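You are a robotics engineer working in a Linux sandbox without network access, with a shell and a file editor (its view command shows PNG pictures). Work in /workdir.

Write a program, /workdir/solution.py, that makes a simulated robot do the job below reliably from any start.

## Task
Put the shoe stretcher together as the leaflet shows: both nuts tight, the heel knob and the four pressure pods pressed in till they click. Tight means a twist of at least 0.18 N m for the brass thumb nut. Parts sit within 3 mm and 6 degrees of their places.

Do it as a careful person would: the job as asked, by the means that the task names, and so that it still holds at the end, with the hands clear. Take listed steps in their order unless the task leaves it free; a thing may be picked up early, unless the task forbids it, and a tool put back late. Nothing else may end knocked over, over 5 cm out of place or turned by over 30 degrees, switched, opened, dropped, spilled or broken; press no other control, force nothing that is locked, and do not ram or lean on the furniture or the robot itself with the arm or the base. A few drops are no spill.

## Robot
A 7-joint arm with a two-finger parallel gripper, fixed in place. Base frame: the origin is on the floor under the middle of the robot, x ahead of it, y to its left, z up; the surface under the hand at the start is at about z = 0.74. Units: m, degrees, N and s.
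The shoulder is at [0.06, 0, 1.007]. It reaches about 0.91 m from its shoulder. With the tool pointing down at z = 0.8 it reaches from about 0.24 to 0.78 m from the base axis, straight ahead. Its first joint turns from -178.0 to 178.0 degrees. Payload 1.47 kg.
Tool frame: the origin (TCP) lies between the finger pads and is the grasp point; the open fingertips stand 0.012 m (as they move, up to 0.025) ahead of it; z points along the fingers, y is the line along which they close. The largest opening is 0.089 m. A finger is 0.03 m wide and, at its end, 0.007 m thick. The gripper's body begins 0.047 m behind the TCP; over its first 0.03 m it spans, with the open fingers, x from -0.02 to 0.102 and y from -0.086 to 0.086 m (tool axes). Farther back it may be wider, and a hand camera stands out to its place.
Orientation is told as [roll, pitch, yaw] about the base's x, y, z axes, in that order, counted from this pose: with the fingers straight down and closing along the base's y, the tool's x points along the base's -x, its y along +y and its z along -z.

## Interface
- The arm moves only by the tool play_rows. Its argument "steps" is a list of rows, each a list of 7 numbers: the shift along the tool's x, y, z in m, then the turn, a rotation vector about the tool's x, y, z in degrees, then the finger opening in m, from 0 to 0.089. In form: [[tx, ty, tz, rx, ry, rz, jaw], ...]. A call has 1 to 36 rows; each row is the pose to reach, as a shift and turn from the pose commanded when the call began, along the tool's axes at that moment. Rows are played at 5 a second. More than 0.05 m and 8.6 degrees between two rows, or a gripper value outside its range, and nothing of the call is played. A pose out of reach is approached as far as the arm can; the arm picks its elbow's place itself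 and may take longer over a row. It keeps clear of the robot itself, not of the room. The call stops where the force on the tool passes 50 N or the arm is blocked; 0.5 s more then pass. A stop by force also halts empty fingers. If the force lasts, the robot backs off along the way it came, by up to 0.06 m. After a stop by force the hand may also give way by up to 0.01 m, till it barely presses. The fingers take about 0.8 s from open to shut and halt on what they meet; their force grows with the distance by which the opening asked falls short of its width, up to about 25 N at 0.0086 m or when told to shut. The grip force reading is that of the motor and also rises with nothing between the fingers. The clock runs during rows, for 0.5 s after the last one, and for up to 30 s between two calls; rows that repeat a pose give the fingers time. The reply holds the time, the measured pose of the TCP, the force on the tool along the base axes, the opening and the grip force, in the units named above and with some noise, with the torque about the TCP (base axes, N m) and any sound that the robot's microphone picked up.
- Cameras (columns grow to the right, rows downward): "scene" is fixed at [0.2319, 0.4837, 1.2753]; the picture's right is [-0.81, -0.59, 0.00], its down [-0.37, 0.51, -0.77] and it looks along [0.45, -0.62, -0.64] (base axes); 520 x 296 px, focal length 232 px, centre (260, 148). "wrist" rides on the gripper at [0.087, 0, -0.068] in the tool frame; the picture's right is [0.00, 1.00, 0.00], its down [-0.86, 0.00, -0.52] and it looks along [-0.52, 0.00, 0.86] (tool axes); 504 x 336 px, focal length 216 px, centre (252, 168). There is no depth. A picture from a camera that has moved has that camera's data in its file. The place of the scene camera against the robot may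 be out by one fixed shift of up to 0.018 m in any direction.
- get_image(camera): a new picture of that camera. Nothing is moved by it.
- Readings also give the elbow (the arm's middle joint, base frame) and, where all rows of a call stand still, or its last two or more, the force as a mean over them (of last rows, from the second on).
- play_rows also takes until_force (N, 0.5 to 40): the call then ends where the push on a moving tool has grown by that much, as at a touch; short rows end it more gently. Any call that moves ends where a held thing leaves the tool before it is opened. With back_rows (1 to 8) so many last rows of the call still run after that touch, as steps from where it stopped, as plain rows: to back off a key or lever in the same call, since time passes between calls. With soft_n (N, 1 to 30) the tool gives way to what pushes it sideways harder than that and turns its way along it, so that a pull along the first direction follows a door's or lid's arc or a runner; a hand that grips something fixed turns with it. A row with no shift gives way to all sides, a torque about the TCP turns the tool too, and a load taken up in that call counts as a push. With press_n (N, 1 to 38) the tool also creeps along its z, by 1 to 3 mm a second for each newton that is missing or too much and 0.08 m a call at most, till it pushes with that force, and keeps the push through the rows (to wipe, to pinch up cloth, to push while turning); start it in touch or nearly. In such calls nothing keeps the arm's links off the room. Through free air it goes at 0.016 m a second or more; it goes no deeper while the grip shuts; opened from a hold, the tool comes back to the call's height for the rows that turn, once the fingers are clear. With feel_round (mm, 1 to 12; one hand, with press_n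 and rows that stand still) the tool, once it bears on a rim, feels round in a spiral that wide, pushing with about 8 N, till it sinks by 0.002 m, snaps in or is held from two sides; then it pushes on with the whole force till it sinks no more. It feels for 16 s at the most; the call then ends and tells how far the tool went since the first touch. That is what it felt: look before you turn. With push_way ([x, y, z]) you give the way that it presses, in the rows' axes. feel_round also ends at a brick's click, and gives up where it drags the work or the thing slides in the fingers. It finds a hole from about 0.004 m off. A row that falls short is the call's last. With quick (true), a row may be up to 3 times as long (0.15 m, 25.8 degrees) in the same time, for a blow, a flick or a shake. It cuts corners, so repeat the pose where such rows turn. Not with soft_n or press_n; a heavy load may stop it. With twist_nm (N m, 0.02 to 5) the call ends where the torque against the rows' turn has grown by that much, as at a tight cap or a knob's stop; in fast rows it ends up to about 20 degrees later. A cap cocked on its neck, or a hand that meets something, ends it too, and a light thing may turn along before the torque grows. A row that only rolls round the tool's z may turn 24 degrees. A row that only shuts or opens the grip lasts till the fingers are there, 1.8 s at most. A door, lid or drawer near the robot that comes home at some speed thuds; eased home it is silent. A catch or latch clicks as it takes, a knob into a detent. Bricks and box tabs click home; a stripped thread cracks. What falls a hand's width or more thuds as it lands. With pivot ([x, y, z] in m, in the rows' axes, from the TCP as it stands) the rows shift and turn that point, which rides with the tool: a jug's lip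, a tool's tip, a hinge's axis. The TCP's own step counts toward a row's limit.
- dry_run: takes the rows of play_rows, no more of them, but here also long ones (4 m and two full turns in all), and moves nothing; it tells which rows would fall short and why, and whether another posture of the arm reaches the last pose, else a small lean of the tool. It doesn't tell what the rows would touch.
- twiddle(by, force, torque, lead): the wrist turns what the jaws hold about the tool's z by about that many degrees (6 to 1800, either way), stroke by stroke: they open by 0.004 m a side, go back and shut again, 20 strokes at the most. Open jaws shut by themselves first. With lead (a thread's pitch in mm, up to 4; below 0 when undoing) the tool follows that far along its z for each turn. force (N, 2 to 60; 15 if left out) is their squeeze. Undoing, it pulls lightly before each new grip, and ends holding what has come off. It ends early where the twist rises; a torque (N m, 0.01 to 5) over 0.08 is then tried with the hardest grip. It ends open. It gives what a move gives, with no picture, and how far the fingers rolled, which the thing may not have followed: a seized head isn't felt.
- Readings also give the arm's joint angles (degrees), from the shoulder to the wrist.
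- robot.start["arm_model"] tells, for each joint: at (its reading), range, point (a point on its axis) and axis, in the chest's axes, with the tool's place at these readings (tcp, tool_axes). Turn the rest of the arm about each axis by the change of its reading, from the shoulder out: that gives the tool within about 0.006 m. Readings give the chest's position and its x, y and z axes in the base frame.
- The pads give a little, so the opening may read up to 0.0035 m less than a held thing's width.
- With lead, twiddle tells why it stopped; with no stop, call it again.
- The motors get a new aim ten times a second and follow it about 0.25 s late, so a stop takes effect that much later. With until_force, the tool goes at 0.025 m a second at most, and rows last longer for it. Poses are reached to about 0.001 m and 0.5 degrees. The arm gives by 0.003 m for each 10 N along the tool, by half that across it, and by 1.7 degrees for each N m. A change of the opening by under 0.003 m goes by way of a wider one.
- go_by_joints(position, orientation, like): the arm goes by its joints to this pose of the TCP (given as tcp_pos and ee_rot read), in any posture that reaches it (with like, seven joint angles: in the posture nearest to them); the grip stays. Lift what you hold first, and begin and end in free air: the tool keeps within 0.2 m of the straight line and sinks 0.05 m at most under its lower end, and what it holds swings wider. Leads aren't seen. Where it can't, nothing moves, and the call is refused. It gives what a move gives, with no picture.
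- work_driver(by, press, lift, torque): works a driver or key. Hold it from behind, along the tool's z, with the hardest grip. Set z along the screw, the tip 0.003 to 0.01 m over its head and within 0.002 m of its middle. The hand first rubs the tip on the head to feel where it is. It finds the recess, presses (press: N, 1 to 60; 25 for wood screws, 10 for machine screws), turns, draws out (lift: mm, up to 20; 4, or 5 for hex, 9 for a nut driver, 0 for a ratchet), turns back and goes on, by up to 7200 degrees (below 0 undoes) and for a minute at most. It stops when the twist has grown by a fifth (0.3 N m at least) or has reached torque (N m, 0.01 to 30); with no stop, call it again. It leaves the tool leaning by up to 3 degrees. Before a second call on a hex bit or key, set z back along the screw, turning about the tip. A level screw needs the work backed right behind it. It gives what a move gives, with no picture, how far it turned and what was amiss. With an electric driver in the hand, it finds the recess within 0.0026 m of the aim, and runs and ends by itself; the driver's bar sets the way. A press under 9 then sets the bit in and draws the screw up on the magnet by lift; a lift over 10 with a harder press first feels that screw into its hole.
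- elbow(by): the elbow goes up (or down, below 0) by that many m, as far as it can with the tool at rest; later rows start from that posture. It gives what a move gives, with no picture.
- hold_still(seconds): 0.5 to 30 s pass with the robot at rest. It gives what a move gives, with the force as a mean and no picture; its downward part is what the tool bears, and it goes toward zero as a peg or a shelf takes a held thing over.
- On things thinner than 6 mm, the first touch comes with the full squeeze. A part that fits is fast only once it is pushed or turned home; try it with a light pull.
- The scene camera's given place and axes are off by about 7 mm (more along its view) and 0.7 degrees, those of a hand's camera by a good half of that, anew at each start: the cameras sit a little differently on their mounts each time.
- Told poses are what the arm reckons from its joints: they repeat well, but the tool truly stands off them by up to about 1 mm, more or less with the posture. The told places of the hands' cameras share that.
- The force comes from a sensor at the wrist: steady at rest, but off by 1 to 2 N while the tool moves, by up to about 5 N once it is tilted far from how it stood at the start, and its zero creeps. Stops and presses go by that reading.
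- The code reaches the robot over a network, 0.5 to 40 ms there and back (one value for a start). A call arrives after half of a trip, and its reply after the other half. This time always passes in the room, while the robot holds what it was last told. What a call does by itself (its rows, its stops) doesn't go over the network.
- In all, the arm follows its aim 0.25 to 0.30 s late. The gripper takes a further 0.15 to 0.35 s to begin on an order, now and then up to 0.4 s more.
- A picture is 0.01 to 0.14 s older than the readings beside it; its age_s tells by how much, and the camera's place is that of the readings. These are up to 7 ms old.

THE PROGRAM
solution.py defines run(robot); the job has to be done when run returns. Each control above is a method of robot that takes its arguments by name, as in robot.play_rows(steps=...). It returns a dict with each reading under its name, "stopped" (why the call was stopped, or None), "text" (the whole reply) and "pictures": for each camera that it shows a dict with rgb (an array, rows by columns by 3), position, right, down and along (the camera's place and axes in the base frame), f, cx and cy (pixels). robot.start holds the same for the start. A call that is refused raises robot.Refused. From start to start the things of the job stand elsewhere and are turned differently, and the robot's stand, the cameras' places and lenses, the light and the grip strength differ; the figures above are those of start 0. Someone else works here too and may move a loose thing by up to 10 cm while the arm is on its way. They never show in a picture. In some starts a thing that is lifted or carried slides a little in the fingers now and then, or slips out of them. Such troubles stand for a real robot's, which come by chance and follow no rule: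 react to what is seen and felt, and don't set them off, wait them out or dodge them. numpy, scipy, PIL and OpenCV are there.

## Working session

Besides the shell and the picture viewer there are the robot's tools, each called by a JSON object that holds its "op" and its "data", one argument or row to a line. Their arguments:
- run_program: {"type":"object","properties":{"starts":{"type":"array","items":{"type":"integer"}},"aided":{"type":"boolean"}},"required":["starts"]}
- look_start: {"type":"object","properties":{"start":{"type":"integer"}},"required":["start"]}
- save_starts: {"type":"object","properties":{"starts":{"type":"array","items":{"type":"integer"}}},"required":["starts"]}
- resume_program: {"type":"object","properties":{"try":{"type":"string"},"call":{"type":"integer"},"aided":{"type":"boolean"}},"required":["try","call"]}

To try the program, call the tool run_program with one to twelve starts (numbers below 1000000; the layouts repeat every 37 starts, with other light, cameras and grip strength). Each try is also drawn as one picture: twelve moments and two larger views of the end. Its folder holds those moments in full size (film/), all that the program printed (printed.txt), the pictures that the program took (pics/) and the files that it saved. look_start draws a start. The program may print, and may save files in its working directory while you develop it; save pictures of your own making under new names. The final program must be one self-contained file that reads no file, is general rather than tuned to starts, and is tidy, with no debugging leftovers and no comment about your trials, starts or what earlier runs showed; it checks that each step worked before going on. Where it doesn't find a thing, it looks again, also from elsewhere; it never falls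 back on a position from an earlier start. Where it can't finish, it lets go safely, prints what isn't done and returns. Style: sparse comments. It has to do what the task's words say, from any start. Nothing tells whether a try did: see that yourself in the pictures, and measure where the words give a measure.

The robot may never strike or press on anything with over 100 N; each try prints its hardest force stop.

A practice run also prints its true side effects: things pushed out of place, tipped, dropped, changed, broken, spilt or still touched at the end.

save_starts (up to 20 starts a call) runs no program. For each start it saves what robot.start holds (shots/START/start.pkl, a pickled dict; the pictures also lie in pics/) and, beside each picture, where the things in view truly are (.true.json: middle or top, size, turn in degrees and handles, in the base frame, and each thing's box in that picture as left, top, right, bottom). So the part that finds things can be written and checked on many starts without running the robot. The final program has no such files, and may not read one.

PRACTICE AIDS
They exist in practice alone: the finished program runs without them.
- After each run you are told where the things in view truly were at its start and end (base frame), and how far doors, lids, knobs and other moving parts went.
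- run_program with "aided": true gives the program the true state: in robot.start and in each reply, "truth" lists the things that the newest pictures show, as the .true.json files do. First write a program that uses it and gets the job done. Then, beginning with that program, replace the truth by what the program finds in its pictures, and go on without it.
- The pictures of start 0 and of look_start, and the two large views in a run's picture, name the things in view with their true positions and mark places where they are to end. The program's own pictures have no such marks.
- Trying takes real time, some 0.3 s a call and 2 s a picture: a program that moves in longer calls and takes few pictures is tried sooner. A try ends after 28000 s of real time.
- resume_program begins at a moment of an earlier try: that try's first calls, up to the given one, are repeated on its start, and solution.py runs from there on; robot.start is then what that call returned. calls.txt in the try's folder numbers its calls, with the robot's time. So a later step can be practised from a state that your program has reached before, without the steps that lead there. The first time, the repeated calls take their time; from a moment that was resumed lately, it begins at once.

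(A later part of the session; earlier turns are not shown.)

```bash
cd /workdir; wc -l dev/src/*; cat dev/src/a_geo.py dev/src/b_shapes.py
```

```text
   94 dev/src/a_geo.py
  141 dev/src/b_shapes.py
  191 dev/src/c_view.py
  107 dev/src/d_find.py
  198 dev/src/e_world.py
  153 dev/src/f_arm.py
  144 dev/src/g_plan.py
 1028 total
"""Assembles the shoe stretcher. Lengths are in mm, angles in degrees, z counts from the table."""
from collections import namedtuple
from functools import cache
from itertools import product

import cv2
import numpy as np
from numpy.linalg import inv, norm
from scipy.spatial import ConvexHull
from scipy.spatial.transform import Rotation

TABLE = np.array([0.0, 0.0, 740.0])
SHOULDER = np.array([60.0, 0.0, 0.0])
UP = np.array([0.0, 0.0, 1.0])
OPEN = 89.0


class Unfinished(Exception):
    """A step cannot be done."""


# ---------------------------------------------------------------- geometry

def pose(turn=(0, 0, 0), at=(0, 0, 0)):
    T = np.eye(4)
    T[:3, :3] = cv2.Rodrigues(np.radians(np.asarray(turn, float)))[0]
    T[:3, 3] = at
    return T


def shift(x, y, z):
    return pose(at=(x, y, z))


def rx(angle):
    return pose((angle, 0, 0))


def ry(angle):
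    return pose((0, angle, 0))


def rz(angle):
    return pose((0, 0, angle))


def turn_of(T):
    return Rotation.from_matrix(T[:3, :3]).as_rotvec(degrees=True)


def apply(T, points):
    return np.asarray(points) @ T[:3, :3].T + T[:3, 3]


def wrap(angle):
    return (angle + 180) % 360 - 180


def bearing(v):
    return np.degrees(np.arctan2(v[1], v[0]))


def between(a, b):
    return np.degrees(np.arccos(np.clip(np.dot(a, b) / norm(a) / norm(b), -1, 1)))


def swing(a, b):
    """The shortest turn that takes direction a to direction b."""
    axis = np.cross(a, b)
    axis = axis / norm(axis) if norm(axis) > 1e-9 else np.array([0.0, 1.0, 0.0])
    return pose(axis * between(a, b))


def about(point, T):
    return shift(*point) @ T @ shift(*-np.asarray(point))


def box(xs, ys, zs):
    return np.array(list(product(xs, ys, zs)), float)


def ring(x, y, z, radius, count=20):
    a = np.linspace(0, 2 * np.pi, count, endpoint=False)
    return np.c_[x + radius * np.cos(a), y + radius * np.sin(a), np.full(count, float(z))]


def lathe(*profile, x=0, y=0):
    return np.vstack([ring(x, y, z, radius) for radius, z in profile])


def disc(radius):
    return cv2.getStructuringElement(cv2.MORPH_ELLIPSE, (2 * radius + 1, 2 * radius + 1))


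# ---------------------------------------------------------------- the things and the hand

class Shape:
    """Convex pieces, plus flat marks (holes, slots, labels) given as (corners, normal, shade)."""

    def __init__(self, name, colour, pieces, steel=(), marks=(), grips=(), rests=((0, 0, 0),),
                 axis=None, twins=((0, 0, 0),)):
        self.name, self.colour, self.marks, self.grips = name, colour, list(marks), list(grips)
        self.coloured = len(pieces)
        hulls = [ConvexHull(p) for p in [*pieces, *steel]]
        self.pieces = [h.points[h.vertices] for h in hulls]
        self.planes = [np.unique(h.equations.round(5), axis=0) for h in hulls]
        self.points = np.vstack(self.pieces)
        self.middle = (self.points.min(0) + self.points.max(0)) / 2
        self.radius = norm(self.points - self.middle, axis=1).max()
        self.axis = None if axis is None else np.array(axis, float)
        self.twins = [about(self.middle, pose(t)) for t in twins]
        self.rests = [self.laid(pose(t)) for t in rests]

    def laid(self, T):
        """T moved so that the thing touches z = 0 with its middle over the origin."""
        x, y, _ = apply(T, self.middle)
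        return shift(-x, -y, -apply(T, self.points)[:, 2].min()) @ T


def hole(x, y, z, radius, facing=1, shade=-1):
    return ring(x, y, z, radius), UP * facing, shade


def mirror(points):
    return np.asarray(points) * [1, -1, 1]


def slab(length, width, height, edge):
    a = np.radians([0, 30, 60, 90])
    corner = np.array([(np.cos(u) * np.cos(v), np.sin(u) * np.cos(v), np.sin(v)) for u in a for v in a])
    corner = (corner - 1) * edge + np.array([length, width, height]) / 2
    return np.vstack([corner * s for s in box(*[(-1, 1)] * 3)]) + UP * height / 2


def on_side(points):
    """The turns in which a turned part with this profile can lie."""
    flat = points[np.abs(points[:, 1]) < 1e-6][:, [0, 2]]
    hull = ConvexHull(flat)
    return [(0, np.degrees(np.arctan2(x, -z)), 0) for (x, z, _), ends in zip(hull.equations, hull.simplices)
            if x > 0.1 and norm(np.subtract(*flat[ends])) > 5.5]


def plug(name, colour, pieces, width, waist):
    pieces = [*pieces, lathe((1.7, 0), (2.8, 1.5), (2.8, PEG))]
    return Shape(name, colour, pieces, axis=UP, rests=[UPRIGHT, OVER, *on_side(np.vstack(pieces))],
                 grips=[(box([0], [0], waist), Y, width)])


def heel_block():
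    def side(levels, inner):
        return np.array([point for z, r in levels for point in [(0.81 * r, inner, z), (0.81 * r, r, z), *(
            (-r * np.cos(a), r * np.sin(a), z) for a in np.linspace(np.arcsin(inner / r), np.pi / 2, 8))]])

    levels = [(0, 24.8), (6, 27.1), (25, 26.3), (37.3, 24.5), (45, 19.7)]
    leg, roof = side(levels, 4.9), side(levels[2:], 0)
    return Shape('heel block', 'wood', [leg, mirror(leg), np.vstack([roof, mirror(roof)])],
                 marks=[hole(0, 0, 45, 2.9), hole(0, 15, 0, 3.2, -1), hole(0, -15, 0, 3.2, -1),
                        (box([21.7], (-4.9, 4.9), (4, 25.5)), X, -1), (box((-24, 20), (-4.9, 4.9), [0]), -UP, -1)],
                 rests=[UPRIGHT, OVER, (0, 92, 0), (92, 0, 0), (-92, 0, 0), (0, -92, 0)],
                 grips=[(box((2, 10), [0], (10, 20)), Y, 54), (box((-10, 10), (-10, 10), [22.5]), UP, 45),
                        (box([-2.3], (-6, 6), (10, 26)), X, 48)])


def toe_block(name, side):
    plan = np.array([(0, 0), (0, 35.6), (50, 41), (75, 39.9), (97, 36), (115, 29.3), (130, 20.4), (140, 11.2),
                     (145, 4), (145, 0)])
    levels = [(0, .978, .943), (11, 1, 1), (22.3, .964, .968), (32, .88, .89), (36, .827, .77)]
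    body = np.vstack([np.c_[plan * (a, b) - (14, 17), np.full(len(plan), z)] for z, a, b in levels])
    return Shape(name, 'wood', [body * (1, side, 1)],
                 marks=[hole(0, 0, 36, 3.2), hole(44, 0, 36, 2.9), hole(82, -6 * side, 36, 2.9),
                        hole(0, 0, 0, 3.2, -1), hole(64, -6 * side, 0, 3.2, -1)],
                 rests=[UPRIGHT, OVER, (90 * side, 0, 0), (-96 * side, 0, 0), (0, -90, 0)],
                 grips=[(box((36, 56), [3 * side], (12, 26)), Y, 40),
                        (box((25, 70), (-11 * side, 7 * side), [18]), UP, 36)])


X, Y = np.eye(3)[:2]
UPRIGHT, OVER = (0, 0, 0), (0, 180, 0)
PEG = 8
PINS = [(x, y * side, top) for x, y, top in [(24, 26, 71.5), (88, 20, 22.7), (-100, 15, 27.6)] for side in (1, -1)]
BED = Shape('stretcher bed', 'green',
            [slab(330.3, 115, 14.8, 4.5), *(box((-154.5, -145.5), (5 * s, 11.8 * s), (14, 40.6)) for s in (1, -1))],
            steel=[box((65.3, 84.3), (-1.8, 1.8), (15, 20.5)),
                   *(lathe((2.9, 15), (2.9, top), x=x, y=y) for x, y, top in PINS)],
            marks=[(box((-70.3, 0.1), (-51.2, -38.8), [15]), UP, 1), *(hole(*pin, 2.9, shade=1) for pin in PINS[2:])])
WEDGE = Shape('wedge', 'brass',
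              [box((-20, 13), (-8, 8), (0, 13.6)), *(box((-20, 13), (4.3 * s, 8 * s), (0, 27)) for s in (1, -1)),
               np.vstack([box((8.7, 13), (-8, 8), (0, 27)), box([20], (-3.8, 3.8), (0, 27))])],
              marks=[(box((-20, 8.7), (-4.3, 4.3), [27]), UP, -1), (box((-10, 10), (-2.2, 2.2), [0]), -UP, -1)],
              rests=[UPRIGHT, OVER, (90, 0, 0), (-90, 0, 0), (0, -90, 0), (0, 90, 0)],
              grips=[(box((-10, 10), [0], (7, 20)), Y, 16.5), (box([0], (-2, 2), (5, 20)), X, 40),
                     (box((-10, 10), (-4, 4), [13.5]), UP, 27)])
HEEL = heel_block()
LEFT_TOE, RIGHT_TOE = toe_block('left toe block', 1), toe_block('right toe block', -1)
LINK = Shape('link', 'steel', [], steel=[slab(77.8, 23.6, 7, 1)],
             marks=[hole(x, 0, z, 3.2, facing) for x in (-26, 26) for z, facing in [(7, 1), (0, -1)]],
             twins=[UPRIGHT, OVER, (180, 0, 0), (0, 0, 180)], grips=[(box((-12, 12), [0], (1, 6)), Y, 24)])
NUT = Shape('thumb nut', 'brass', [lathe((12.7, 0), (13.1, 1.5), (13.1, 9.3), (12.7, 10.8))],
            marks=[hole(0, 0, 10.8, 2.9), hole(0, 0, 0, 2.9, -1)], axis=UP, rests=[UPRIGHT, (0, 90, 0)],
            twins=[UPRIGHT, OVER], grips=[(box([0], [0], (1, 10)), Y, 26)])
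KNOB = plug('heel knob', 'brass', [lathe((9.6, 13.7), (9.6, 21), (7.6, 22.8)), lathe((6.8, PEG), (6.8, 14))], 20, (14, 21))
BLUE = plug('blue pod', 'blue', [lathe((10.3, 7.8), (10.3, 15.6), (8.2, 19), (4, 21))], 21, (8, 16))
ORANGE = plug('orange pod', 'orange', [lathe((7.8, 7.8), (7.8, 16), (6.4, 19.2), (3.4, 21))], 16, (8, 16))
SPINDLE = Shape('spindle', 'red', [apply(ry(90), lathe((8.5, -140.5), (12.6, -135), (12.6, -103), (8.8, -95.5)))],
                steel=[apply(ry(90), lathe((r, a), (r, b))) for r, a, b in [(3.7, -95.5, 140.5), (6.7, -85.5, -80)]],
                axis=X, grips=[(box([-18], [0], [0]), Y, 8)])
SPINDLE.rests = [shift(0, 0, 20), SPINDLE.laid(ry(2.1))]
RACK = Shape('pod rack', 'wood', [box((-69, 69), (-43, 43), (0, 14))])
SPINDLE_REST = Shape('spindle rest', 'wood', [box((-90, 90), (-18, 18), (0, 4)),
                                              *(box((80 * s, 90 * s), (-18, 18), (0, 24)) for s in (1, -1))])
LINK_REST = Shape('link rest', 'wood', [box((-30, 30), (-22, 22), (0, 4)),
                                        *(box((19 * s, 25 * s), (-25, 25), (0, 11)) for s in (1, -1))])
LEAFLET = Shape('leaflet', 'paper', [np.vstack([box((0, 193), (-210, 210), [0]), box([193], (-210, 210), [265])])])
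PARTS = [WEDGE, SPINDLE, HEEL, LEFT_TOE, RIGHT_TOE, LINK, NUT, KNOB, BLUE, ORANGE]
SHAPES = [*PARTS, BED, RACK, SPINDLE_REST, LINK_REST]


def tip(gap):
    """How far the fingertips stand ahead of the TCP."""
    return np.sqrt(55 ** 2 - (gap / 2 - 9) ** 2) - 30


def fingers(gap):
    sections = [[(0, 0), (7.5, 0), (0, -9), (7.5, -9)], [(0, -7), (12, -7), (0, -38), (14, -38)],
                [(0, -37), (19, -38), (36, -57), (42, -75), (0, -75)]]
    return [np.array([(x, side * (gap / 2 + y), tip(gap) + z) for y, z in section for x in (-16, 16)])
            for section in sections for side in (1, -1)]


def tool_pose(reading):
    T = shift(*np.array(reading['tcp_pos']) * 1000 - TABLE)
    T[:3, :3] = Rotation.from_euler('xyz', reading['ee_rot'], degrees=True).as_matrix()
    return T @ ry(180)
```

```bash
cd /workdir; cat dev/src/c_view.py dev/src/d_find.py
```

```text
# ---------------------------------------------------------------- seeing

# lowest and highest hue, lowest and highest saturation, lowest brightness
COLOURS = {'green': (95, 165, .07, 2, 0), 'wood': (25, 36, .34, .66, 0), 'brass': (35.5, 64, .38, 2, 0),
           'blue': (200, 245, .28, 2, 0), 'orange': (12, 27, .5, 2, 0), 'red': (-12, 12, .35, 2, 0),
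           'paper': (5, 55, .05, .2, .9), 'floor': (25, 42, .17, .4, 0), 'table': (-200, 200, -1, .07, .45)}


def paint(image, points, value=1):
    hull = cv2.convexHull(np.round(np.clip(points, -4000, 4000) * 16).astype(np.int32))
    return cv2.fillConvexPoly(image, hull, value, shift=4)


def sample(image, points, outside=0):
    points = np.asarray(points, np.float32)
    flat = points.reshape(len(points), -1, 2)
    values = cv2.remap(image, flat, None, cv2.INTER_LINEAR, borderValue=(outside,) * 3)
    return values.reshape(points.shape[:-1] + image.shape[2:])


def ramp(x, low, high):
    return np.clip((x - low) / (high - low), 0, 1)


class View:
    """A picture of the wrist camera, balanced so that the table is grey and of brightness 1."""

    def __init__(self, picture, tool, gap, camera):
        self.tool, self.camera, self.f = tool, camera, picture['f']
        self.centre = np.array([picture['cx'], picture['cy']]) - 0.5
        rgb = picture['rgb'].astype(np.float32)
        self.free = np.ones(rgb.shape[:2], np.float32)
        for piece in fingers(gap):
            paint(self.free, self.project(apply(tool, piece)), 0)
        self.free = cv2.erode(self.free, disc(2), borderValue=0)
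        pixels = cv2.blur(rgb, (5, 5))[self.free > 0][::7]
        grey = pixels[(np.ptp(pixels, axis=1) < 0.2 * pixels.max(1)) & (pixels.max(1) > 50)]
        if len(grey) > 2000:
            level = grey.mean(1, keepdims=True)
            camera.grey = np.median(grey / level, axis=0) * np.median(level)
        self.rgb = rgb / np.float32(camera.grey)
        self.hsv = cv2.cvtColor(cv2.GaussianBlur(self.rgb, (0, 0), 0.7) + 0.02, cv2.COLOR_RGB2HSV)
        self.maps = {}

    @property
    def eye(self):
        return self.tool @ self.camera.mount

    def project(self, points, eye=None):
        eye = self.eye if eye is None else eye
        q = (np.asarray(points) - eye[:3, 3]) @ eye[:3, :3]
        return q[..., :2] / np.maximum(q[..., 2:], 5) * self.f + self.centre

    def ground(self, pixels, z):
        eye, q = self.eye, (np.asarray(pixels) - self.centre) / self.f
        ray = q @ eye[:3, :2].T + eye[:3, 2]
        return eye[:3, 3] + ray * (z - eye[2, 3]) / np.minimum(ray[..., 2:], -1e-3)

    def sees(self, point):
        return sample(self.free, self.project([point]))[0] > 0.5

    def cover(self, things):
        image = np.zeros_like(self.free)
        for thing in things:
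            for piece in thing.shape.pieces:
                paint(image, self.project(apply(thing.T, piece)))
        return cv2.dilate(image, disc(2))

    def colour(self, name):
        if name not in self.maps:
            hue, sat, value = cv2.split(self.hsv)
            low, high, pale, deep, dark = COLOURS[name]
            off = np.abs(wrap(hue - (low + high) / 2)) - (high - low) / 2
            self.maps[name] = ramp(off, 1.5, -1.5) * ramp(np.minimum(sat - pale, deep - sat), -.02, .02) * (value > dark)
        return self.maps[name]


def rim(points, view, spacing):
    """Points spaced along the pictured outline of a convex set, their normals, and its sides."""
    pixels = view.project(points)
    order = cv2.convexHull(pixels.astype(np.float32), returnPoints=False)[:, 0]
    after = np.roll(order, -1)
    sides = pixels[after] - pixels[order]
    lengths = norm(sides, axis=1) + 1e-9
    normals = sides[:, ::-1] * [1, -1] / lengths[:, None]
    ends = np.cumsum(lengths)
    count = int(np.clip(ends[-1] / spacing, 6, 200))
    at = (np.arange(count) + 0.5) * ends[-1] / count
    k = np.searchsorted(ends, at)
    share = ((ends[k] - at) / lengths[k])[:, None]
    return points[order[k]] * share + points[after[k]] * (1 - share), normals[k], (normals, (normals * pixels[order]).sum(1))


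def hidden(points, eye, shape, T):
    """Which of the points the thing hides from the eye."""
    points, eye = apply(inv(T), points), apply(inv(T), eye)
    result = np.zeros(len(points), bool)
    for planes in shape.planes:
        start = points @ planes[:, :3].T + planes[:, 3] - 1.0
        rate = (eye - points) @ planes[:, :3].T + 1e-9
        enter = np.where(rate < 0, -start / rate, 0).max(1)
        result |= np.maximum(enter, 0.025) < np.where(rate > 0, -start / rate, 1).min(1)
    return result


def outline(shape, T, view, others=()):
    """Visible edge points of a thing: places, normals in the picture, shades and whether coloured."""
    eye = view.eye[:3, 3]
    rims = [rim(apply(T, piece), view, 3) for piece in shape.pieces]
    points, normals = np.vstack([r[0] for r in rims]), np.vstack([r[1] for r in rims])
    owner = np.repeat(np.arange(len(rims)), [len(r[0]) for r in rims])
    coloured = owner < shape.coloured
    beside = view.project(points) + normals * 0.7
    keep = np.ones(len(points), bool)
    for k, (_, _, (sides, offsets)) in enumerate(rims):
        keep &= ((beside @ sides.T - offsets).max(1) > 0) | (~coloured & (k < shape.coloured) & (shape is BED))
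    rows = [np.c_[points, normals, np.zeros(len(points)), coloured][keep]]
    for corners, normal, shade in shape.marks:
        corners = apply(T, corners)
        if between(T[:3, :3] @ normal, eye - corners[0]) < 68:
            points, normals, _ = rim(corners, view, 2)
            rows.append(np.c_[points, normals, np.tile([shade, 0], (len(points), 1))])
    rows = np.vstack(rows)
    rows = rows[sample(view.free, view.project(rows[:, :3])) > 0.99]
    for other, place in others:
        rows = rows[~hidden(rows[:, :3], eye, other, place)]
    return rows[:, :3], rows[:, 3:5], rows[:, 5], rows[:, 6] > 0


def edges(shape, T, view, span, others=()):
    """Seeks the true edge across each point of the outline, up to span pixels off."""
    points, normals, shades, coloured = outline(shape, T, view, others)
    if not len(points):
        return points, normals, normals, shades, shades
    steps = np.arange(-np.ceil(span) - 2, np.ceil(span) + 2.1, 0.5)
    pixels = view.project(points)
    lines = pixels[:, None] + normals[:, None] * steps[:, None]
    along = normals[:, None, ::-1] * [0.7, -0.7]
    profile = (sample(view.rgb, lines + along) + sample(view.rgb, lines - along)) / 2
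    change = (profile[:, 5:-1] + profile[:, 4:-2] - profile[:, 2:-4] - profile[:, 1:-5]) / 2
    light = change.mean(2)
    strength = np.hypot(light, 1.5 * norm(change - light[..., None], axis=2))
    strength = np.where(shades[:, None] == 0, strength, np.maximum(-shades[:, None] * light, 0))
    match = sample(view.colour(shape.colour), lines) if coloured.any() else np.zeros(lines.shape[:2])
    fall = np.clip(match[:, :-6] - match[:, 6:], -0.2, 1)
    merit = np.sqrt(np.minimum(strength, 0.6)) * np.where(coloured[:, None], 0.35 + 0.65 * fall, 1)
    peak = (strength[:, 1:-1] >= strength[:, :-2]) & (strength[:, 1:-1] > strength[:, 2:])
    merit = merit[:, 1:-1] * peak * np.exp(-0.5 * (steps[4:-4] / span) ** 2)
    row, best = np.arange(len(points)), merit.argmax(1)
    before, top, after = (strength[row, best + k] for k in range(3))
    offset = steps[4 + best] + np.clip(0.25 * (after - before) / (2 * top - before - after + 1e-9), -0.25, 0.25)
    weight = ramp(top, 0.03, 0.12) * peak[row, best]
    hit = weight * np.exp(-0.6 * offset ** 2) * np.where(coloured, 0.55 + 0.45 * fall[row, best + 1], 1)
    return points, normals, pixels + normals * offset[:, None], weight * (1 + np.abs(shades)), hit


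FLAT = np.eye(6)[[0, 1, 5]]
LEVEL = np.eye(6)[[0, 1, 2, 5]]
FREE = np.eye(6)


def nudge(step):
    return pose(step[3:], step[:3])


def refine(shape, T, views, freedom=FLAT, spans=(6, 4, 3, 2, 2), others=(), axes=np.eye(4)):
    """Moves T, along the given freedoms, until the thing's outline lies on the pictured edges."""
    for span in spans:
        frame = axes.copy()
        frame[:3, 3] = apply(T, shape.middle)
        trials = [frame @ nudge(f * 0.01) @ inv(frame) for f in freedom]
        slopes, errors, weights = [], [], []
        for view in views:
            points, normals, found, weight, _ = edges(shape, T, view, span, others)
            pixels = view.project(np.array([points, *(apply(t, points) for t in trials)]))
            slopes.append(((pixels[1:] - pixels[0]) * normals).sum(2).T / 0.01)
            errors.append(((found - pixels[0]) * normals).sum(1))
            weights.append(weight)
        step = robust_step(np.vstack(slopes), np.concatenate(errors), np.concatenate(weights), span / 4)
        T = frame @ nudge(step @ freedom) @ inv(frame) @ T
    return T


def robust_step(slopes, errors, weights, scale):
    step = np.zeros(slopes.shape[1])
    for widen in (3, 2, 1, 1):
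        weighted = slopes.T * weights / (1 + ((errors - slopes @ step) / (scale * widen)) ** 2)
        step = np.linalg.solve(weighted @ slopes + 0.05 * np.eye(len(step)), weighted @ errors)
    return step


def calibrate(camera, T, views):
    """Finds how the camera sits on the hand, and the bed's pose, from views of the bed."""
    told = camera.mount.copy()
    for span in (12, 9, 6, 4, 3, 2, 2):
        trials = [T @ nudge(f * 0.01) @ inv(T) for f in FLAT]
        off = inv(told) @ camera.mount
        slopes, errors, weights = [np.eye(9)[3:]], [-np.r_[off[:3, 3], turn_of(off)]], [np.repeat([0.1, 5], 3)]
        for view in views:
            points, normals, found, weight, _ = edges(BED, T, view, span)
            pixels = view.project(points)
            moved = [view.project(apply(t, points)) for t in trials]
            moved += [view.project(points, view.eye @ nudge(f * 0.01)) for f in FREE]
            slopes.append(((np.array(moved) - pixels) * normals).sum(2).T / 0.01)
            errors.append(((found - pixels) * normals).sum(1))
            weights.append(weight)
        step = robust_step(np.vstack(slopes), np.concatenate(errors), np.concatenate(weights), span / 4)
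        T, camera.mount = T @ nudge(step[:3] @ FLAT), camera.mount @ nudge(step[3:])
    return T


class Thing:
    def __init__(self, shape, T, quality=0.0):
        self.shape, self.T, self.quality = shape, T, quality
        self.mounted = False

    @property
    def middle(self):
        return apply(self.T, self.shape.middle)


def judge(shape, T, views, others=()):
    """The thing at T, with the share of its outline that the pictures bear out."""
    hits = np.concatenate([edges(shape, T, view, 2, others)[4] for view in views])
    return Thing(shape, T, hits.sum() / (len(hits) + 2))


def fitted(guesses, views, freedom, others=()):
    """The best of several guessed poses, after refining them."""
    rough = [judge(s, refine(s, T, views, freedom, (5, 3, 2), others), views, others) for s, T in guesses]
    rough.sort(key=lambda thing: -thing.quality)
    fine = [judge(t.shape, refine(t.shape, t.T, views, freedom, (3, 2, 2), others), views, others) for t in rough[:4]]
    return max(fine, key=lambda thing: thing.quality, default=Thing(None, None))


def grid(centre, half, cell, z):
    steps = np.arange(-half, half + 1) * cell
    x, y = np.meshgrid(steps + centre[0], steps + centre[1])
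    return np.dstack([x, y, np.full_like(x, z)])


def matches(shape, rests, views, evidence, spot, reach):
    """Slides the thing's silhouette over the pictures, at every heading; the best poses, with scores."""
    points = np.vstack(shape.pieces[:shape.coloured])
    anchor = (points.min(0) + points.max(0)) / 2
    radius = norm(points - anchor, axis=1).max()
    cell, step = np.clip(radius / 16, 1, 4), np.clip(550 // shape.radius, 3, 20)
    half = int(radius * 1.25 / cell) + 3
    results = []
    for rest in rests:
        x, y, z = apply(rest, anchor)
        plane = grid(spot, half + int(reach / cell), cell, z)
        maps = [sample(image, view.project(plane)) for view, image in zip(views, evidence)]
        turns = shape.axis is None or abs(rest[2, :3] @ shape.axis) < 0.99
        scored = []
        for yaw in np.arange(0, 360 if turns else 1, step):
            T, total = shift(*spot, 0) @ rz(yaw) @ shift(-x, -y, 0) @ rest, 0
            pieces = [apply(T, piece) for piece in shape.pieces[:shape.coloured]]
            for view, image in zip(views, maps):
                mask = np.zeros((2 * half + 1,) * 2, np.float32)
                for piece in pieces:
                    paint(mask, (view.ground(view.project(piece), z)[:, :2] - spot) / cell + half)
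                total += cv2.matchTemplate(image, 1.5 * mask - 0.5 * cv2.dilate(mask, disc(2)), cv2.TM_CCORR)
            _, score, _, at = cv2.minMaxLoc(total)
            scored.append((score * cell ** 2, shift(*(np.array(at) - len(total) // 2) * cell, 0) @ T))
        values = np.array([score for score, _ in scored])
        peaks = (values >= np.roll(values, 1)) & (values >= np.roll(values, -1)) | (shape is SPINDLE)
        results += [(score, shape, T) for (score, T), peak in zip(scored, peaks) if peak]
    return results


def tumbles(shape):
    """Evenly spread ways of lying, for a thing that leans on something."""
    rolls = [0] if shape.axis is not None else None
    return [shape.laid(ry(tilt) @ rz(roll)) for tilt in range(15, 180, 25)
            for roll in rolls or np.linspace(0, 360, int(3 + 10 * np.sin(np.radians(tilt))), endpoint=False)]


def hole_pairs(view, tops):
    """Poses of the link that two dark spots on a grey ground would suit."""
    value = view.hsv[..., 2]
    size = int(np.clip(6 * view.f / view.eye[2, 3], 3, 12))
    around = cv2.morphologyEx(value, cv2.MORPH_CLOSE, disc(size))
    _, _, stats, spots = cv2.connectedComponentsWithStats(np.uint8((value < 0.68 * around) & (around > 0.4)))
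    pale = cv2.blur(view.hsv[..., 1], (3 * size,) * 2)
    spots = spots[(stats[:, 2:4].max(1) <= 2.2 * np.minimum(stats[:, 2:4].min(1), size)) & (stats[:, 4] >= size ** 2 / 6)
                  & (sample(pale, spots) < 0.2) & (sample(view.free, spots) > 0.5)]
    poses = []
    for top in tops:
        places = view.ground(spots, top)
        apart = norm(places[:, None] - places, axis=2)
        for a, b in np.argwhere(np.triu(np.abs(apart - 52) < 4.5)):
            along = np.linspace(spots[a], spots[b], 11)[2:-2]
            if sample(view.hsv[..., 1], along).max() < 0.2 and (sample(value / around, along) > 0.8).all():
                poses.append(shift(*(places[a] + places[b]) / 2 - UP * 7) @ rz(bearing(places[a] - places[b])))
    return poses
```

```bash
cd /workdir; cat dev/src/e_world.py dev/src/f_arm.py
```

```text
# ---------------------------------------------------------------- what lies where

CELL, HALF = 2.0, 500
PLAN = grid(SHOULDER, HALF, CELL, 0).astype(np.float32)
SURE = 0.5


def cell_of(points):
    cells = np.clip(np.round((np.asarray(points)[..., :2] - SHOULDER[:2]) / CELL).astype(int) + HALF, 0, 2 * HALF)
    return cells[..., 1], cells[..., 0]


def window(low, high):
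    (top, left), (bottom, right) = cell_of(low), cell_of(high)
    return slice(top, bottom + 1), slice(left, right + 1)


def heights(things):
    """A map of how high the things stand."""
    result = np.zeros(PLAN.shape[:2], np.float32)
    for thing in things:
        for piece, planes in zip(thing.shape.pieces, thing.shape.planes):
            corners, planes = apply(thing.T, piece), planes @ inv(thing.T)
            area = window(corners.min(0) - CELL, corners.max(0) + CELL)
            slope = planes[:, 2] + 1e-7
            z = -(PLAN[area][..., :2] @ planes[:, :2].T + planes[:, 3] - 0.5 * norm(planes[:, :2], axis=1)) / slope
            top, bottom = z[..., slope > 0].min(2), z[..., slope < 0].max(2)
            result[area] = np.maximum(result[area], top * (top >= bottom))
    return result


class Mosaic:
    """Averages one image for each view over the points of a level plane."""

    def __init__(self, views, plane):
        self.pixels = [np.float32(view.project(plane, np.float32(view.eye))) for view in views]
        self.seen = [sample(view.free, pixels) * (norm(plane - view.eye[:3, 3], axis=2) < 2.2 * view.eye[2, 3])
                     for view, pixels in zip(views, self.pixels)]

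    def __call__(self, images):
        total = sum(sample(image, pixels) * seen for image, pixels, seen in zip(images, self.pixels, self.seen))
        return np.float32(total / np.maximum(sum(self.seen), 1))


class World:
    def __init__(self):
        self.things, self.puzzles = [], []
        self.table = np.ones(PLAN.shape[:2], bool)
        self.bare = np.zeros(PLAN.shape[:2], bool)

    def all(self, *shapes):
        return [thing for thing in self.things if thing.shape in shapes]

    def loose(self, shape):
        return [thing for thing in self.all(shape) if not thing.mounted]

    def relief(self, without=()):
        return heights([thing for thing in self.things if thing not in without])

    def find_table(self, views):
        """Cuts the floor off the plan by straight lines, and finds the leaflet."""
        mosaic, coarse = Mosaic(views, PLAN), PLAN[::3, ::3]
        grey, floor, paper = (mosaic(view.colour(name) for view in views) for name in ('table', 'floor', 'paper'))
        votes, points = (floor - grey)[::3, ::3].ravel(), coarse.reshape(-1, 3)
        for _ in range(3):
            points, votes, cuts = points[votes != 0], votes[votes != 0], []
            for angle in range(360):
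                gains = np.cumsum(np.bincount(((points @ rz(angle)[:3, 0] + 1600) / 4).astype(int), votes, 1))
                cuts.append((gains.max(), angle, gains.argmax() * 4 - 1596))
            gain, angle, edge = max(cuts)
            if gain < 300:
                break
            votes = votes * (points @ rz(angle)[:3, 0] > edge)
            self.table &= PLAN @ rz(angle)[:3, 0] > edge
        self.bare = self.table & (grey > 0.5)

        image, guesses = (paper * self.table - grey)[::3, ::3], []
        for yaw in range(0, 360, 3):
            mask = np.zeros((91, 91), np.float32)
            paint(mask, apply(rz(yaw), box((-40, 30), (-250, 250), [0]))[:, :2] / (3 * CELL) + 45, -0.6)
            paint(mask, apply(rz(yaw), box((0, 40), (-215, 215), [0]))[:, :2] / (3 * CELL) + 45, 1)
            facing = (coarse - SHOULDER) @ rz(yaw)[:3, 0] > np.maximum(350, 0.6 * norm(coarse - SHOULDER, axis=2))
            _, score, _, (x, y) = cv2.minMaxLoc(cv2.filter2D(image, -1, mask, borderType=cv2.BORDER_CONSTANT) * facing)
            guesses.append((score, shift(*coarse[y, x]) @ rz(yaw)))
        for score, T in sorted(guesses, key=lambda guess: -guess[0]):
            if score > 400 and all(norm(board.T[:3, 3] - T[:3, 3]) > 400 for board in self.all(LEAFLET)):
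                board = judge(LEAFLET, refine(LEAFLET, T, views, spans=(10, 8, 6, 4, 3)), views)
                self.things += [board] * int(board.quality > 0.45)

    def scan(self, views, centre=SHOULDER, radius=1000, afresh=None,
             colours=('red', 'steel', 'wood', 'brass', 'blue', 'orange')):
        """Brings the things within radius of centre up to date; one of colour afresh at the centre is sought anew."""
        def near(point):
            return norm((point - centre)[:2]) < radius

        def in_focus(colour, point):
            return colour == afresh and norm((point - centre)[:2]) < (150 if colour == 'red' else 45)

        for thing in [t for t in self.things if near(t.middle) and not t.mounted and t.shape in PARTS]:
            showing = [view for view in views if view.sees(thing.middle)]
            if showing:
                again = fitted([(thing.shape, thing.T)], showing, FLAT, self.before(thing.middle, thing))
                if again.quality < 0.4 or in_focus(thing.shape.colour, thing.middle):
                    self.things.remove(thing)
                elif len(showing) > 1:
                    thing.T = again.T
        self.puzzles = [(colour, spot) for colour, spot in self.puzzles if not near(spot)]
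        area = window(centre - radius - 80, centre + radius + 80)
        mosaic = Mosaic(views, PLAN[area] + np.float32(UP * 14))
        for colour in colours:
            if colour != 'steel':
                self.seek(colour, views, mosaic, area, near, in_focus)
            elif not any(near(link.middle) or link.mounted for link in self.all(LINK)):
                self.seek_link(views, near)

    def before(self, spot, but=None):
        """The parts that may hide a thing at this spot."""
        return [(t.shape, t.T) for t in self.all(*PARTS)
                if t is not but and norm((t.middle - spot)[:2]) < t.shape.radius + 35]

    def seek_link(self, views, near):
        ground, found = self.relief(), []
        for T in [T for view in views for T in hole_pairs(view, (7, 20, 58))]:
            spot = T[:3, 3]
            if near(spot) and self.table[cell_of(spot)] and ground[cell_of(spot)] < spot[2] + 20 \
                    and spot[2] < ground[window(spot - 30, spot + 30)].max() + 15:
                found.append(self.settle([(LINK, T)], [view for view in views if view.sees(spot)], spot))
        best = max(found, key=lambda thing: thing.quality, default=None)
        if best and best.quality > SURE:
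            self.things.append(best)

    def settle(self, guesses, views, spot, tumbled=()):
        """Fits the guesses as lying level, and as leaning if the pictures clearly say so."""
        if not views:
            return Thing(None, None)
        others = self.before(spot)
        best = fitted(guesses, views, LEVEL if len(views) > 1 else FLAT, others)
        if len(views) > 1 and best.shape in PARTS and views[0].eye[2, 3] < 300:
            leaning = fitted([(best.shape, best.T), *tumbled], views, FREE, others)
            if leaning.quality > best.quality + 0.06:
                return leaning
        if best.shape and apply(best.T, best.shape.points)[:, 2].min() < 2.5:
            T = shift(0, 0, -apply(best.T, best.shape.points)[:, 2].min()) @ best.T
            best = judge(best.shape, refine(best.shape, T, views, FLAT, (3, 2), others), views, others)
        return best

    def seek(self, colour, views, mosaic, area, near, in_focus):
        """Explains the patches of one colour, the largest first."""
        done = ~self.table[area]
        shapes = [shape for shape in SHAPES if shape.colour == colour]
        for _ in range(14):
            known = self.all(*shapes, LEAFLET, *[LINK, SPINDLE] * (colour == 'wood'))
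            open_to = [view.free * (1 - view.cover(known)) for view in views]
            share = mosaic(view.colour(colour) * free for view, free in zip(views, open_to))
            patches = cv2.morphologyEx(np.uint8((share > 0.3) & ~done), cv2.MORPH_OPEN, disc(2))
            _, labels, stats, centres = cv2.connectedComponentsWithStats(cv2.dilate(patches, disc(2)))
            spots = PLAN[area][0, 0] + np.c_[centres * CELL, np.full(len(centres), 14)]
            order = [k for k in np.argsort(-stats[:, 4]) if k and near(spots[k])]
            if not order:
                return
            spot, size = spots[order[0]], stats[order[0], 2:4].max() * CELL
            showing = sorted((k for k, view in enumerate(views) if view.sees(spot)),
                             key=lambda k: norm(views[k].eye[:3, 3] - spot))[:3]
            seen = [views[k] for k in showing]
            evidence = [(2 * views[k].colour(colour) - 1) * open_to[k] for k in showing]
            thing = self.identify(shapes, seen, evidence, spot, size, in_focus(colour, spot))
            if thing.quality > SURE and all(norm(thing.middle - other.middle) > 9 for other in self.all(*shapes)):
                self.things.append(thing)
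            else:
                done |= labels == order[0]
                self.puzzles.append((colour, spot))

    def identify(self, shapes, views, evidence, spot, size, thorough):
        under = np.median(self.relief()[window(spot - 12, spot + 12)])

        def guesses(rests_of, count):
            found = []
            for shape in shapes:
                rests = [shift(0, 0, z) @ rest for z in {0, under * (under > 5 and shape in PARTS)}
                         for rest in (rests_of(shape) if shape in PARTS else shape.rests)]
                if views and (shape.radius < size + 25 or shape is SPINDLE):
                    found += matches(shape, rests, views, evidence, spot[:2], size / 2 + 10 + under / 2)
            found.sort(key=lambda match: -match[0])
            kinds = [match[1] for match in found]
            return [(shape, T) for k, (score, shape, T) in enumerate(found)
                    if score > 0.5 * found[0][0] and (k < count or shape not in kinds[:k])]

        if not thorough:
            thing = self.settle(guesses(lambda shape: shape.rests[:1], 12), views, spot)
            if thing.quality > 0.62:
                return thing
        level = guesses(lambda shape: shape.rests, 18)
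        thing = self.settle(level, views, spot)
        if thorough and thing.quality < 0.75 and SPINDLE not in shapes:
            thing = self.settle(level, views, spot, guesses(tumbles, 24))
        return thing


# ---------------------------------------------------------------- the arm

DOWN = rx(180)
PALM = [box((-20, 102), (-55, 55), (-77, -47)), box((0, 108), (-50, 50), (-110, -77)),
        lathe((40, -77), (40, -150), (48, -160), (48, -290))]


def skin(piece, spacing):
    """Points spread over the faces of a convex piece."""
    points = []
    for a, b, c in piece[ConvexHull(piece).simplices]:
        n = int(2 * max(norm(b - a), norm(c - a)) / spacing) + 1
        u, v = np.array(np.tril_indices(n + 1))[..., None] / n
        points.append(a + (1 - u) * (b - a) + v * (c - a))
    points = np.vstack([piece, *points])
    return points[np.unique(np.round(points / spacing), axis=0, return_index=True)[1]]


@cache
def hand_skin(gap):
    pieces = fingers(gap)
    return np.vstack([skin(p, 3) for p in pieces[:4]] + [skin(p, 7) for p in pieces[4:] + PALM[:2]] + [skin(PALM[2], 15)])


def clearance(T, points, relief):
    points = apply(T, points)
    return (points[:, 2] - relief[cell_of(points)]).min()


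def blend(A, B, share):
    T = A @ pose(turn_of(inv(A) @ B) * share)
    T[:3, 3] += (B[:3, 3] - A[:3, 3]) * share
    return T


class Kinematics:
    """The arm with its elbow up, kept well inside its joints' ranges."""
    LOW, HIGH = np.array([(-165, 165), (-100, 105), (-1, 1), (8, 146), (-140, 140), (14, 150), (-160, 160)]).T

    def __init__(self, start):
        model = start['arm_model']
        chest = shift(*np.array(start['chest position']) * 1000 - TABLE)
        chest[:3, :3] = np.transpose(start['chest axes'])
        self.zero, self.points = np.array(model['at']), apply(chest, np.array(model['point']) * 1000)
        self.axes = np.array(model['axis']) @ chest[:3, :3].T
        self.tool = tool_pose(start)
        self.shoulder = self.points[1]
        x, y, z = apply(inv(self.tool), self.points[5])
        self.wrist_back, self.wrist_aside = -z, np.hypot(x, y)

    def forward(self, joints):
        T, points, axes = np.eye(4), [], []
        for point, axis, angle in zip(self.points, self.axes, joints - self.zero):
            points.append(apply(T, point))
            axes.append(T[:3, :3] @ axis)
            turn = pose(axis * angle)
            turn[:3, 3] = point - turn[:3, :3] @ point
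            T = T @ turn
        return T @ self.tool, np.array(points), np.array(axes)

    def in_reach(self, poses):
        """A quick test of many poses, by the distance from shoulder to wrist."""
        z = poses[..., :3, 2]
        arm = poses[..., :3, 3] - self.wrist_back * z - self.shoulder
        along = (arm * z).sum(-1)
        return np.hypot(along, norm(arm - along[..., None] * z, axis=-1) - self.wrist_aside) < 640

    def solve(self, T):
        """The joint angles for a tool pose, or None."""
        if not self.in_reach(T):
            return None
        side = bearing(T[:3, 3] - self.wrist_back * T[:3, 2] - self.shoulder)
        heading = bearing((swing(T[:3, 2], -UP) @ T)[:3, 0])
        joints = np.array([side, 15, 0, 85, 0, 70, wrap(side - heading)])
        for _ in range(30):
            now, points, axes = self.forward(joints)
            error = np.r_[T[:3, 3] - now[:3, 3], turn_of(T @ inv(now)) * 4]
            if norm(error) < 0.3:
                joints = wrap(joints)
                return joints if (joints > self.LOW).all() and (joints < self.HIGH).all() and points[5, 2] > 85 else None
            slopes = np.c_[np.radians(np.cross(axes, now[:3, 3] - points)), axes * 4]
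            slopes[2] = 0
            step = np.linalg.solve(slopes @ slopes.T + 0.01 * np.eye(7), slopes @ error)
            joints = joints + step * min(1, 25 / np.abs(step).max())
        return None


class Arm:
    """The robot's controls, in this program's units. It also stands for the wrist camera."""

    def __init__(self, robot):
        self.robot, self.jaw, self.heard = robot, OPEN, ''
        self.kinematics = Kinematics(robot.start)
        self.note(robot.start)
        picture = robot.start['pictures']['wrist']
        eye = shift(*np.array(picture['position']) * 1000 - TABLE)
        eye[:3, :3] = Rotation.from_matrix(np.transpose([picture[k] for k in ('right', 'down', 'along')])).as_matrix()
        self.mount, self.grey = inv(self.T) @ eye, 120

    def note(self, reply):
        self.T, self.gap, self.stopped = tool_pose(reply), reply['finger_gap'] * 1000, reply['stopped'] or ''
        self.joints, self.force = np.array(reply['joint angles']), np.array(reply.get('mean force', reply['force']))
        self.heard += str(reply.get('sound', ''))

    def look(self):
        return View(self.robot.get_image(camera='wrist')['pictures']['wrist'], self.T, self.gap, self)

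    def play(self, poses, **options):
        steps = [inv(self.T) @ T for T in poses]
        rows = [np.r_[step[:3, 3] / 1000, turn_of(step), self.jaw / 1000].round(6).tolist() for step in steps]
        self.note(self.robot.play_rows(steps=rows, **options))

    def follow(self, path, stride, **options):
        """Goes through the poses, by stride mm a row at most. False if something stopped the arm."""
        path = [self.T, *path]
        times = np.cumsum([0] + [max(norm(B[:3, 3] - A[:3, 3]) / stride, norm(turn_of(inv(A) @ B)) / 7.5, 1e-6)
                                 for A, B in zip(path, path[1:])])
        marks = np.interp(np.linspace(0, times[-1], int(times[-1]) + 2)[1:], times, range(len(path)))
        rows = [blend(path[int(m)], path[min(int(m) + 1, len(path) - 1)], m % 1) for m in marks] + path[-1:]
        for k in range(0, len(rows), 36):
            step = inv(self.T) @ rows[k]
            if norm(step[:3, 3]) > 49 or norm(turn_of(step)) > 8.5:
                return False
            self.play(rows[k:k + 36], **options)
            if self.stopped:
                return False
        return True

    def settle(self, T):
        for _ in range(3):
            off = inv(self.T) @ T
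            if (norm(off[:3, 3]) > 0.25 or norm(turn_of(off)) > 0.25) and not self.stopped:
                self.follow([T], 10)

    def grip(self, jaw):
        self.jaw = min(jaw, OPEN)
        self.play([self.T] * 3)

    def press(self, force, rows=5, **options):
        way = self.T[:3, :3].T @ -UP
        self.play([self.T] * rows, press_n=force, push_way=way.round(4).tolist(), **options)

    def swing_to(self, T):
        joints = self.kinematics.solve(T)
        angles = Rotation.from_matrix((T @ ry(180))[:3, :3]).as_euler('xyz', degrees=True)
        self.note(self.robot.go_by_joints(position=((T[:3, 3] + TABLE) / 1000).tolist(), orientation=angles.tolist(),
                                          like=(self.joints if joints is None else joints).tolist()))

    def raise_elbow(self):
        if abs(self.joints[2]) > 20:
            self.note(self.robot.elbow(by=0.2))
```

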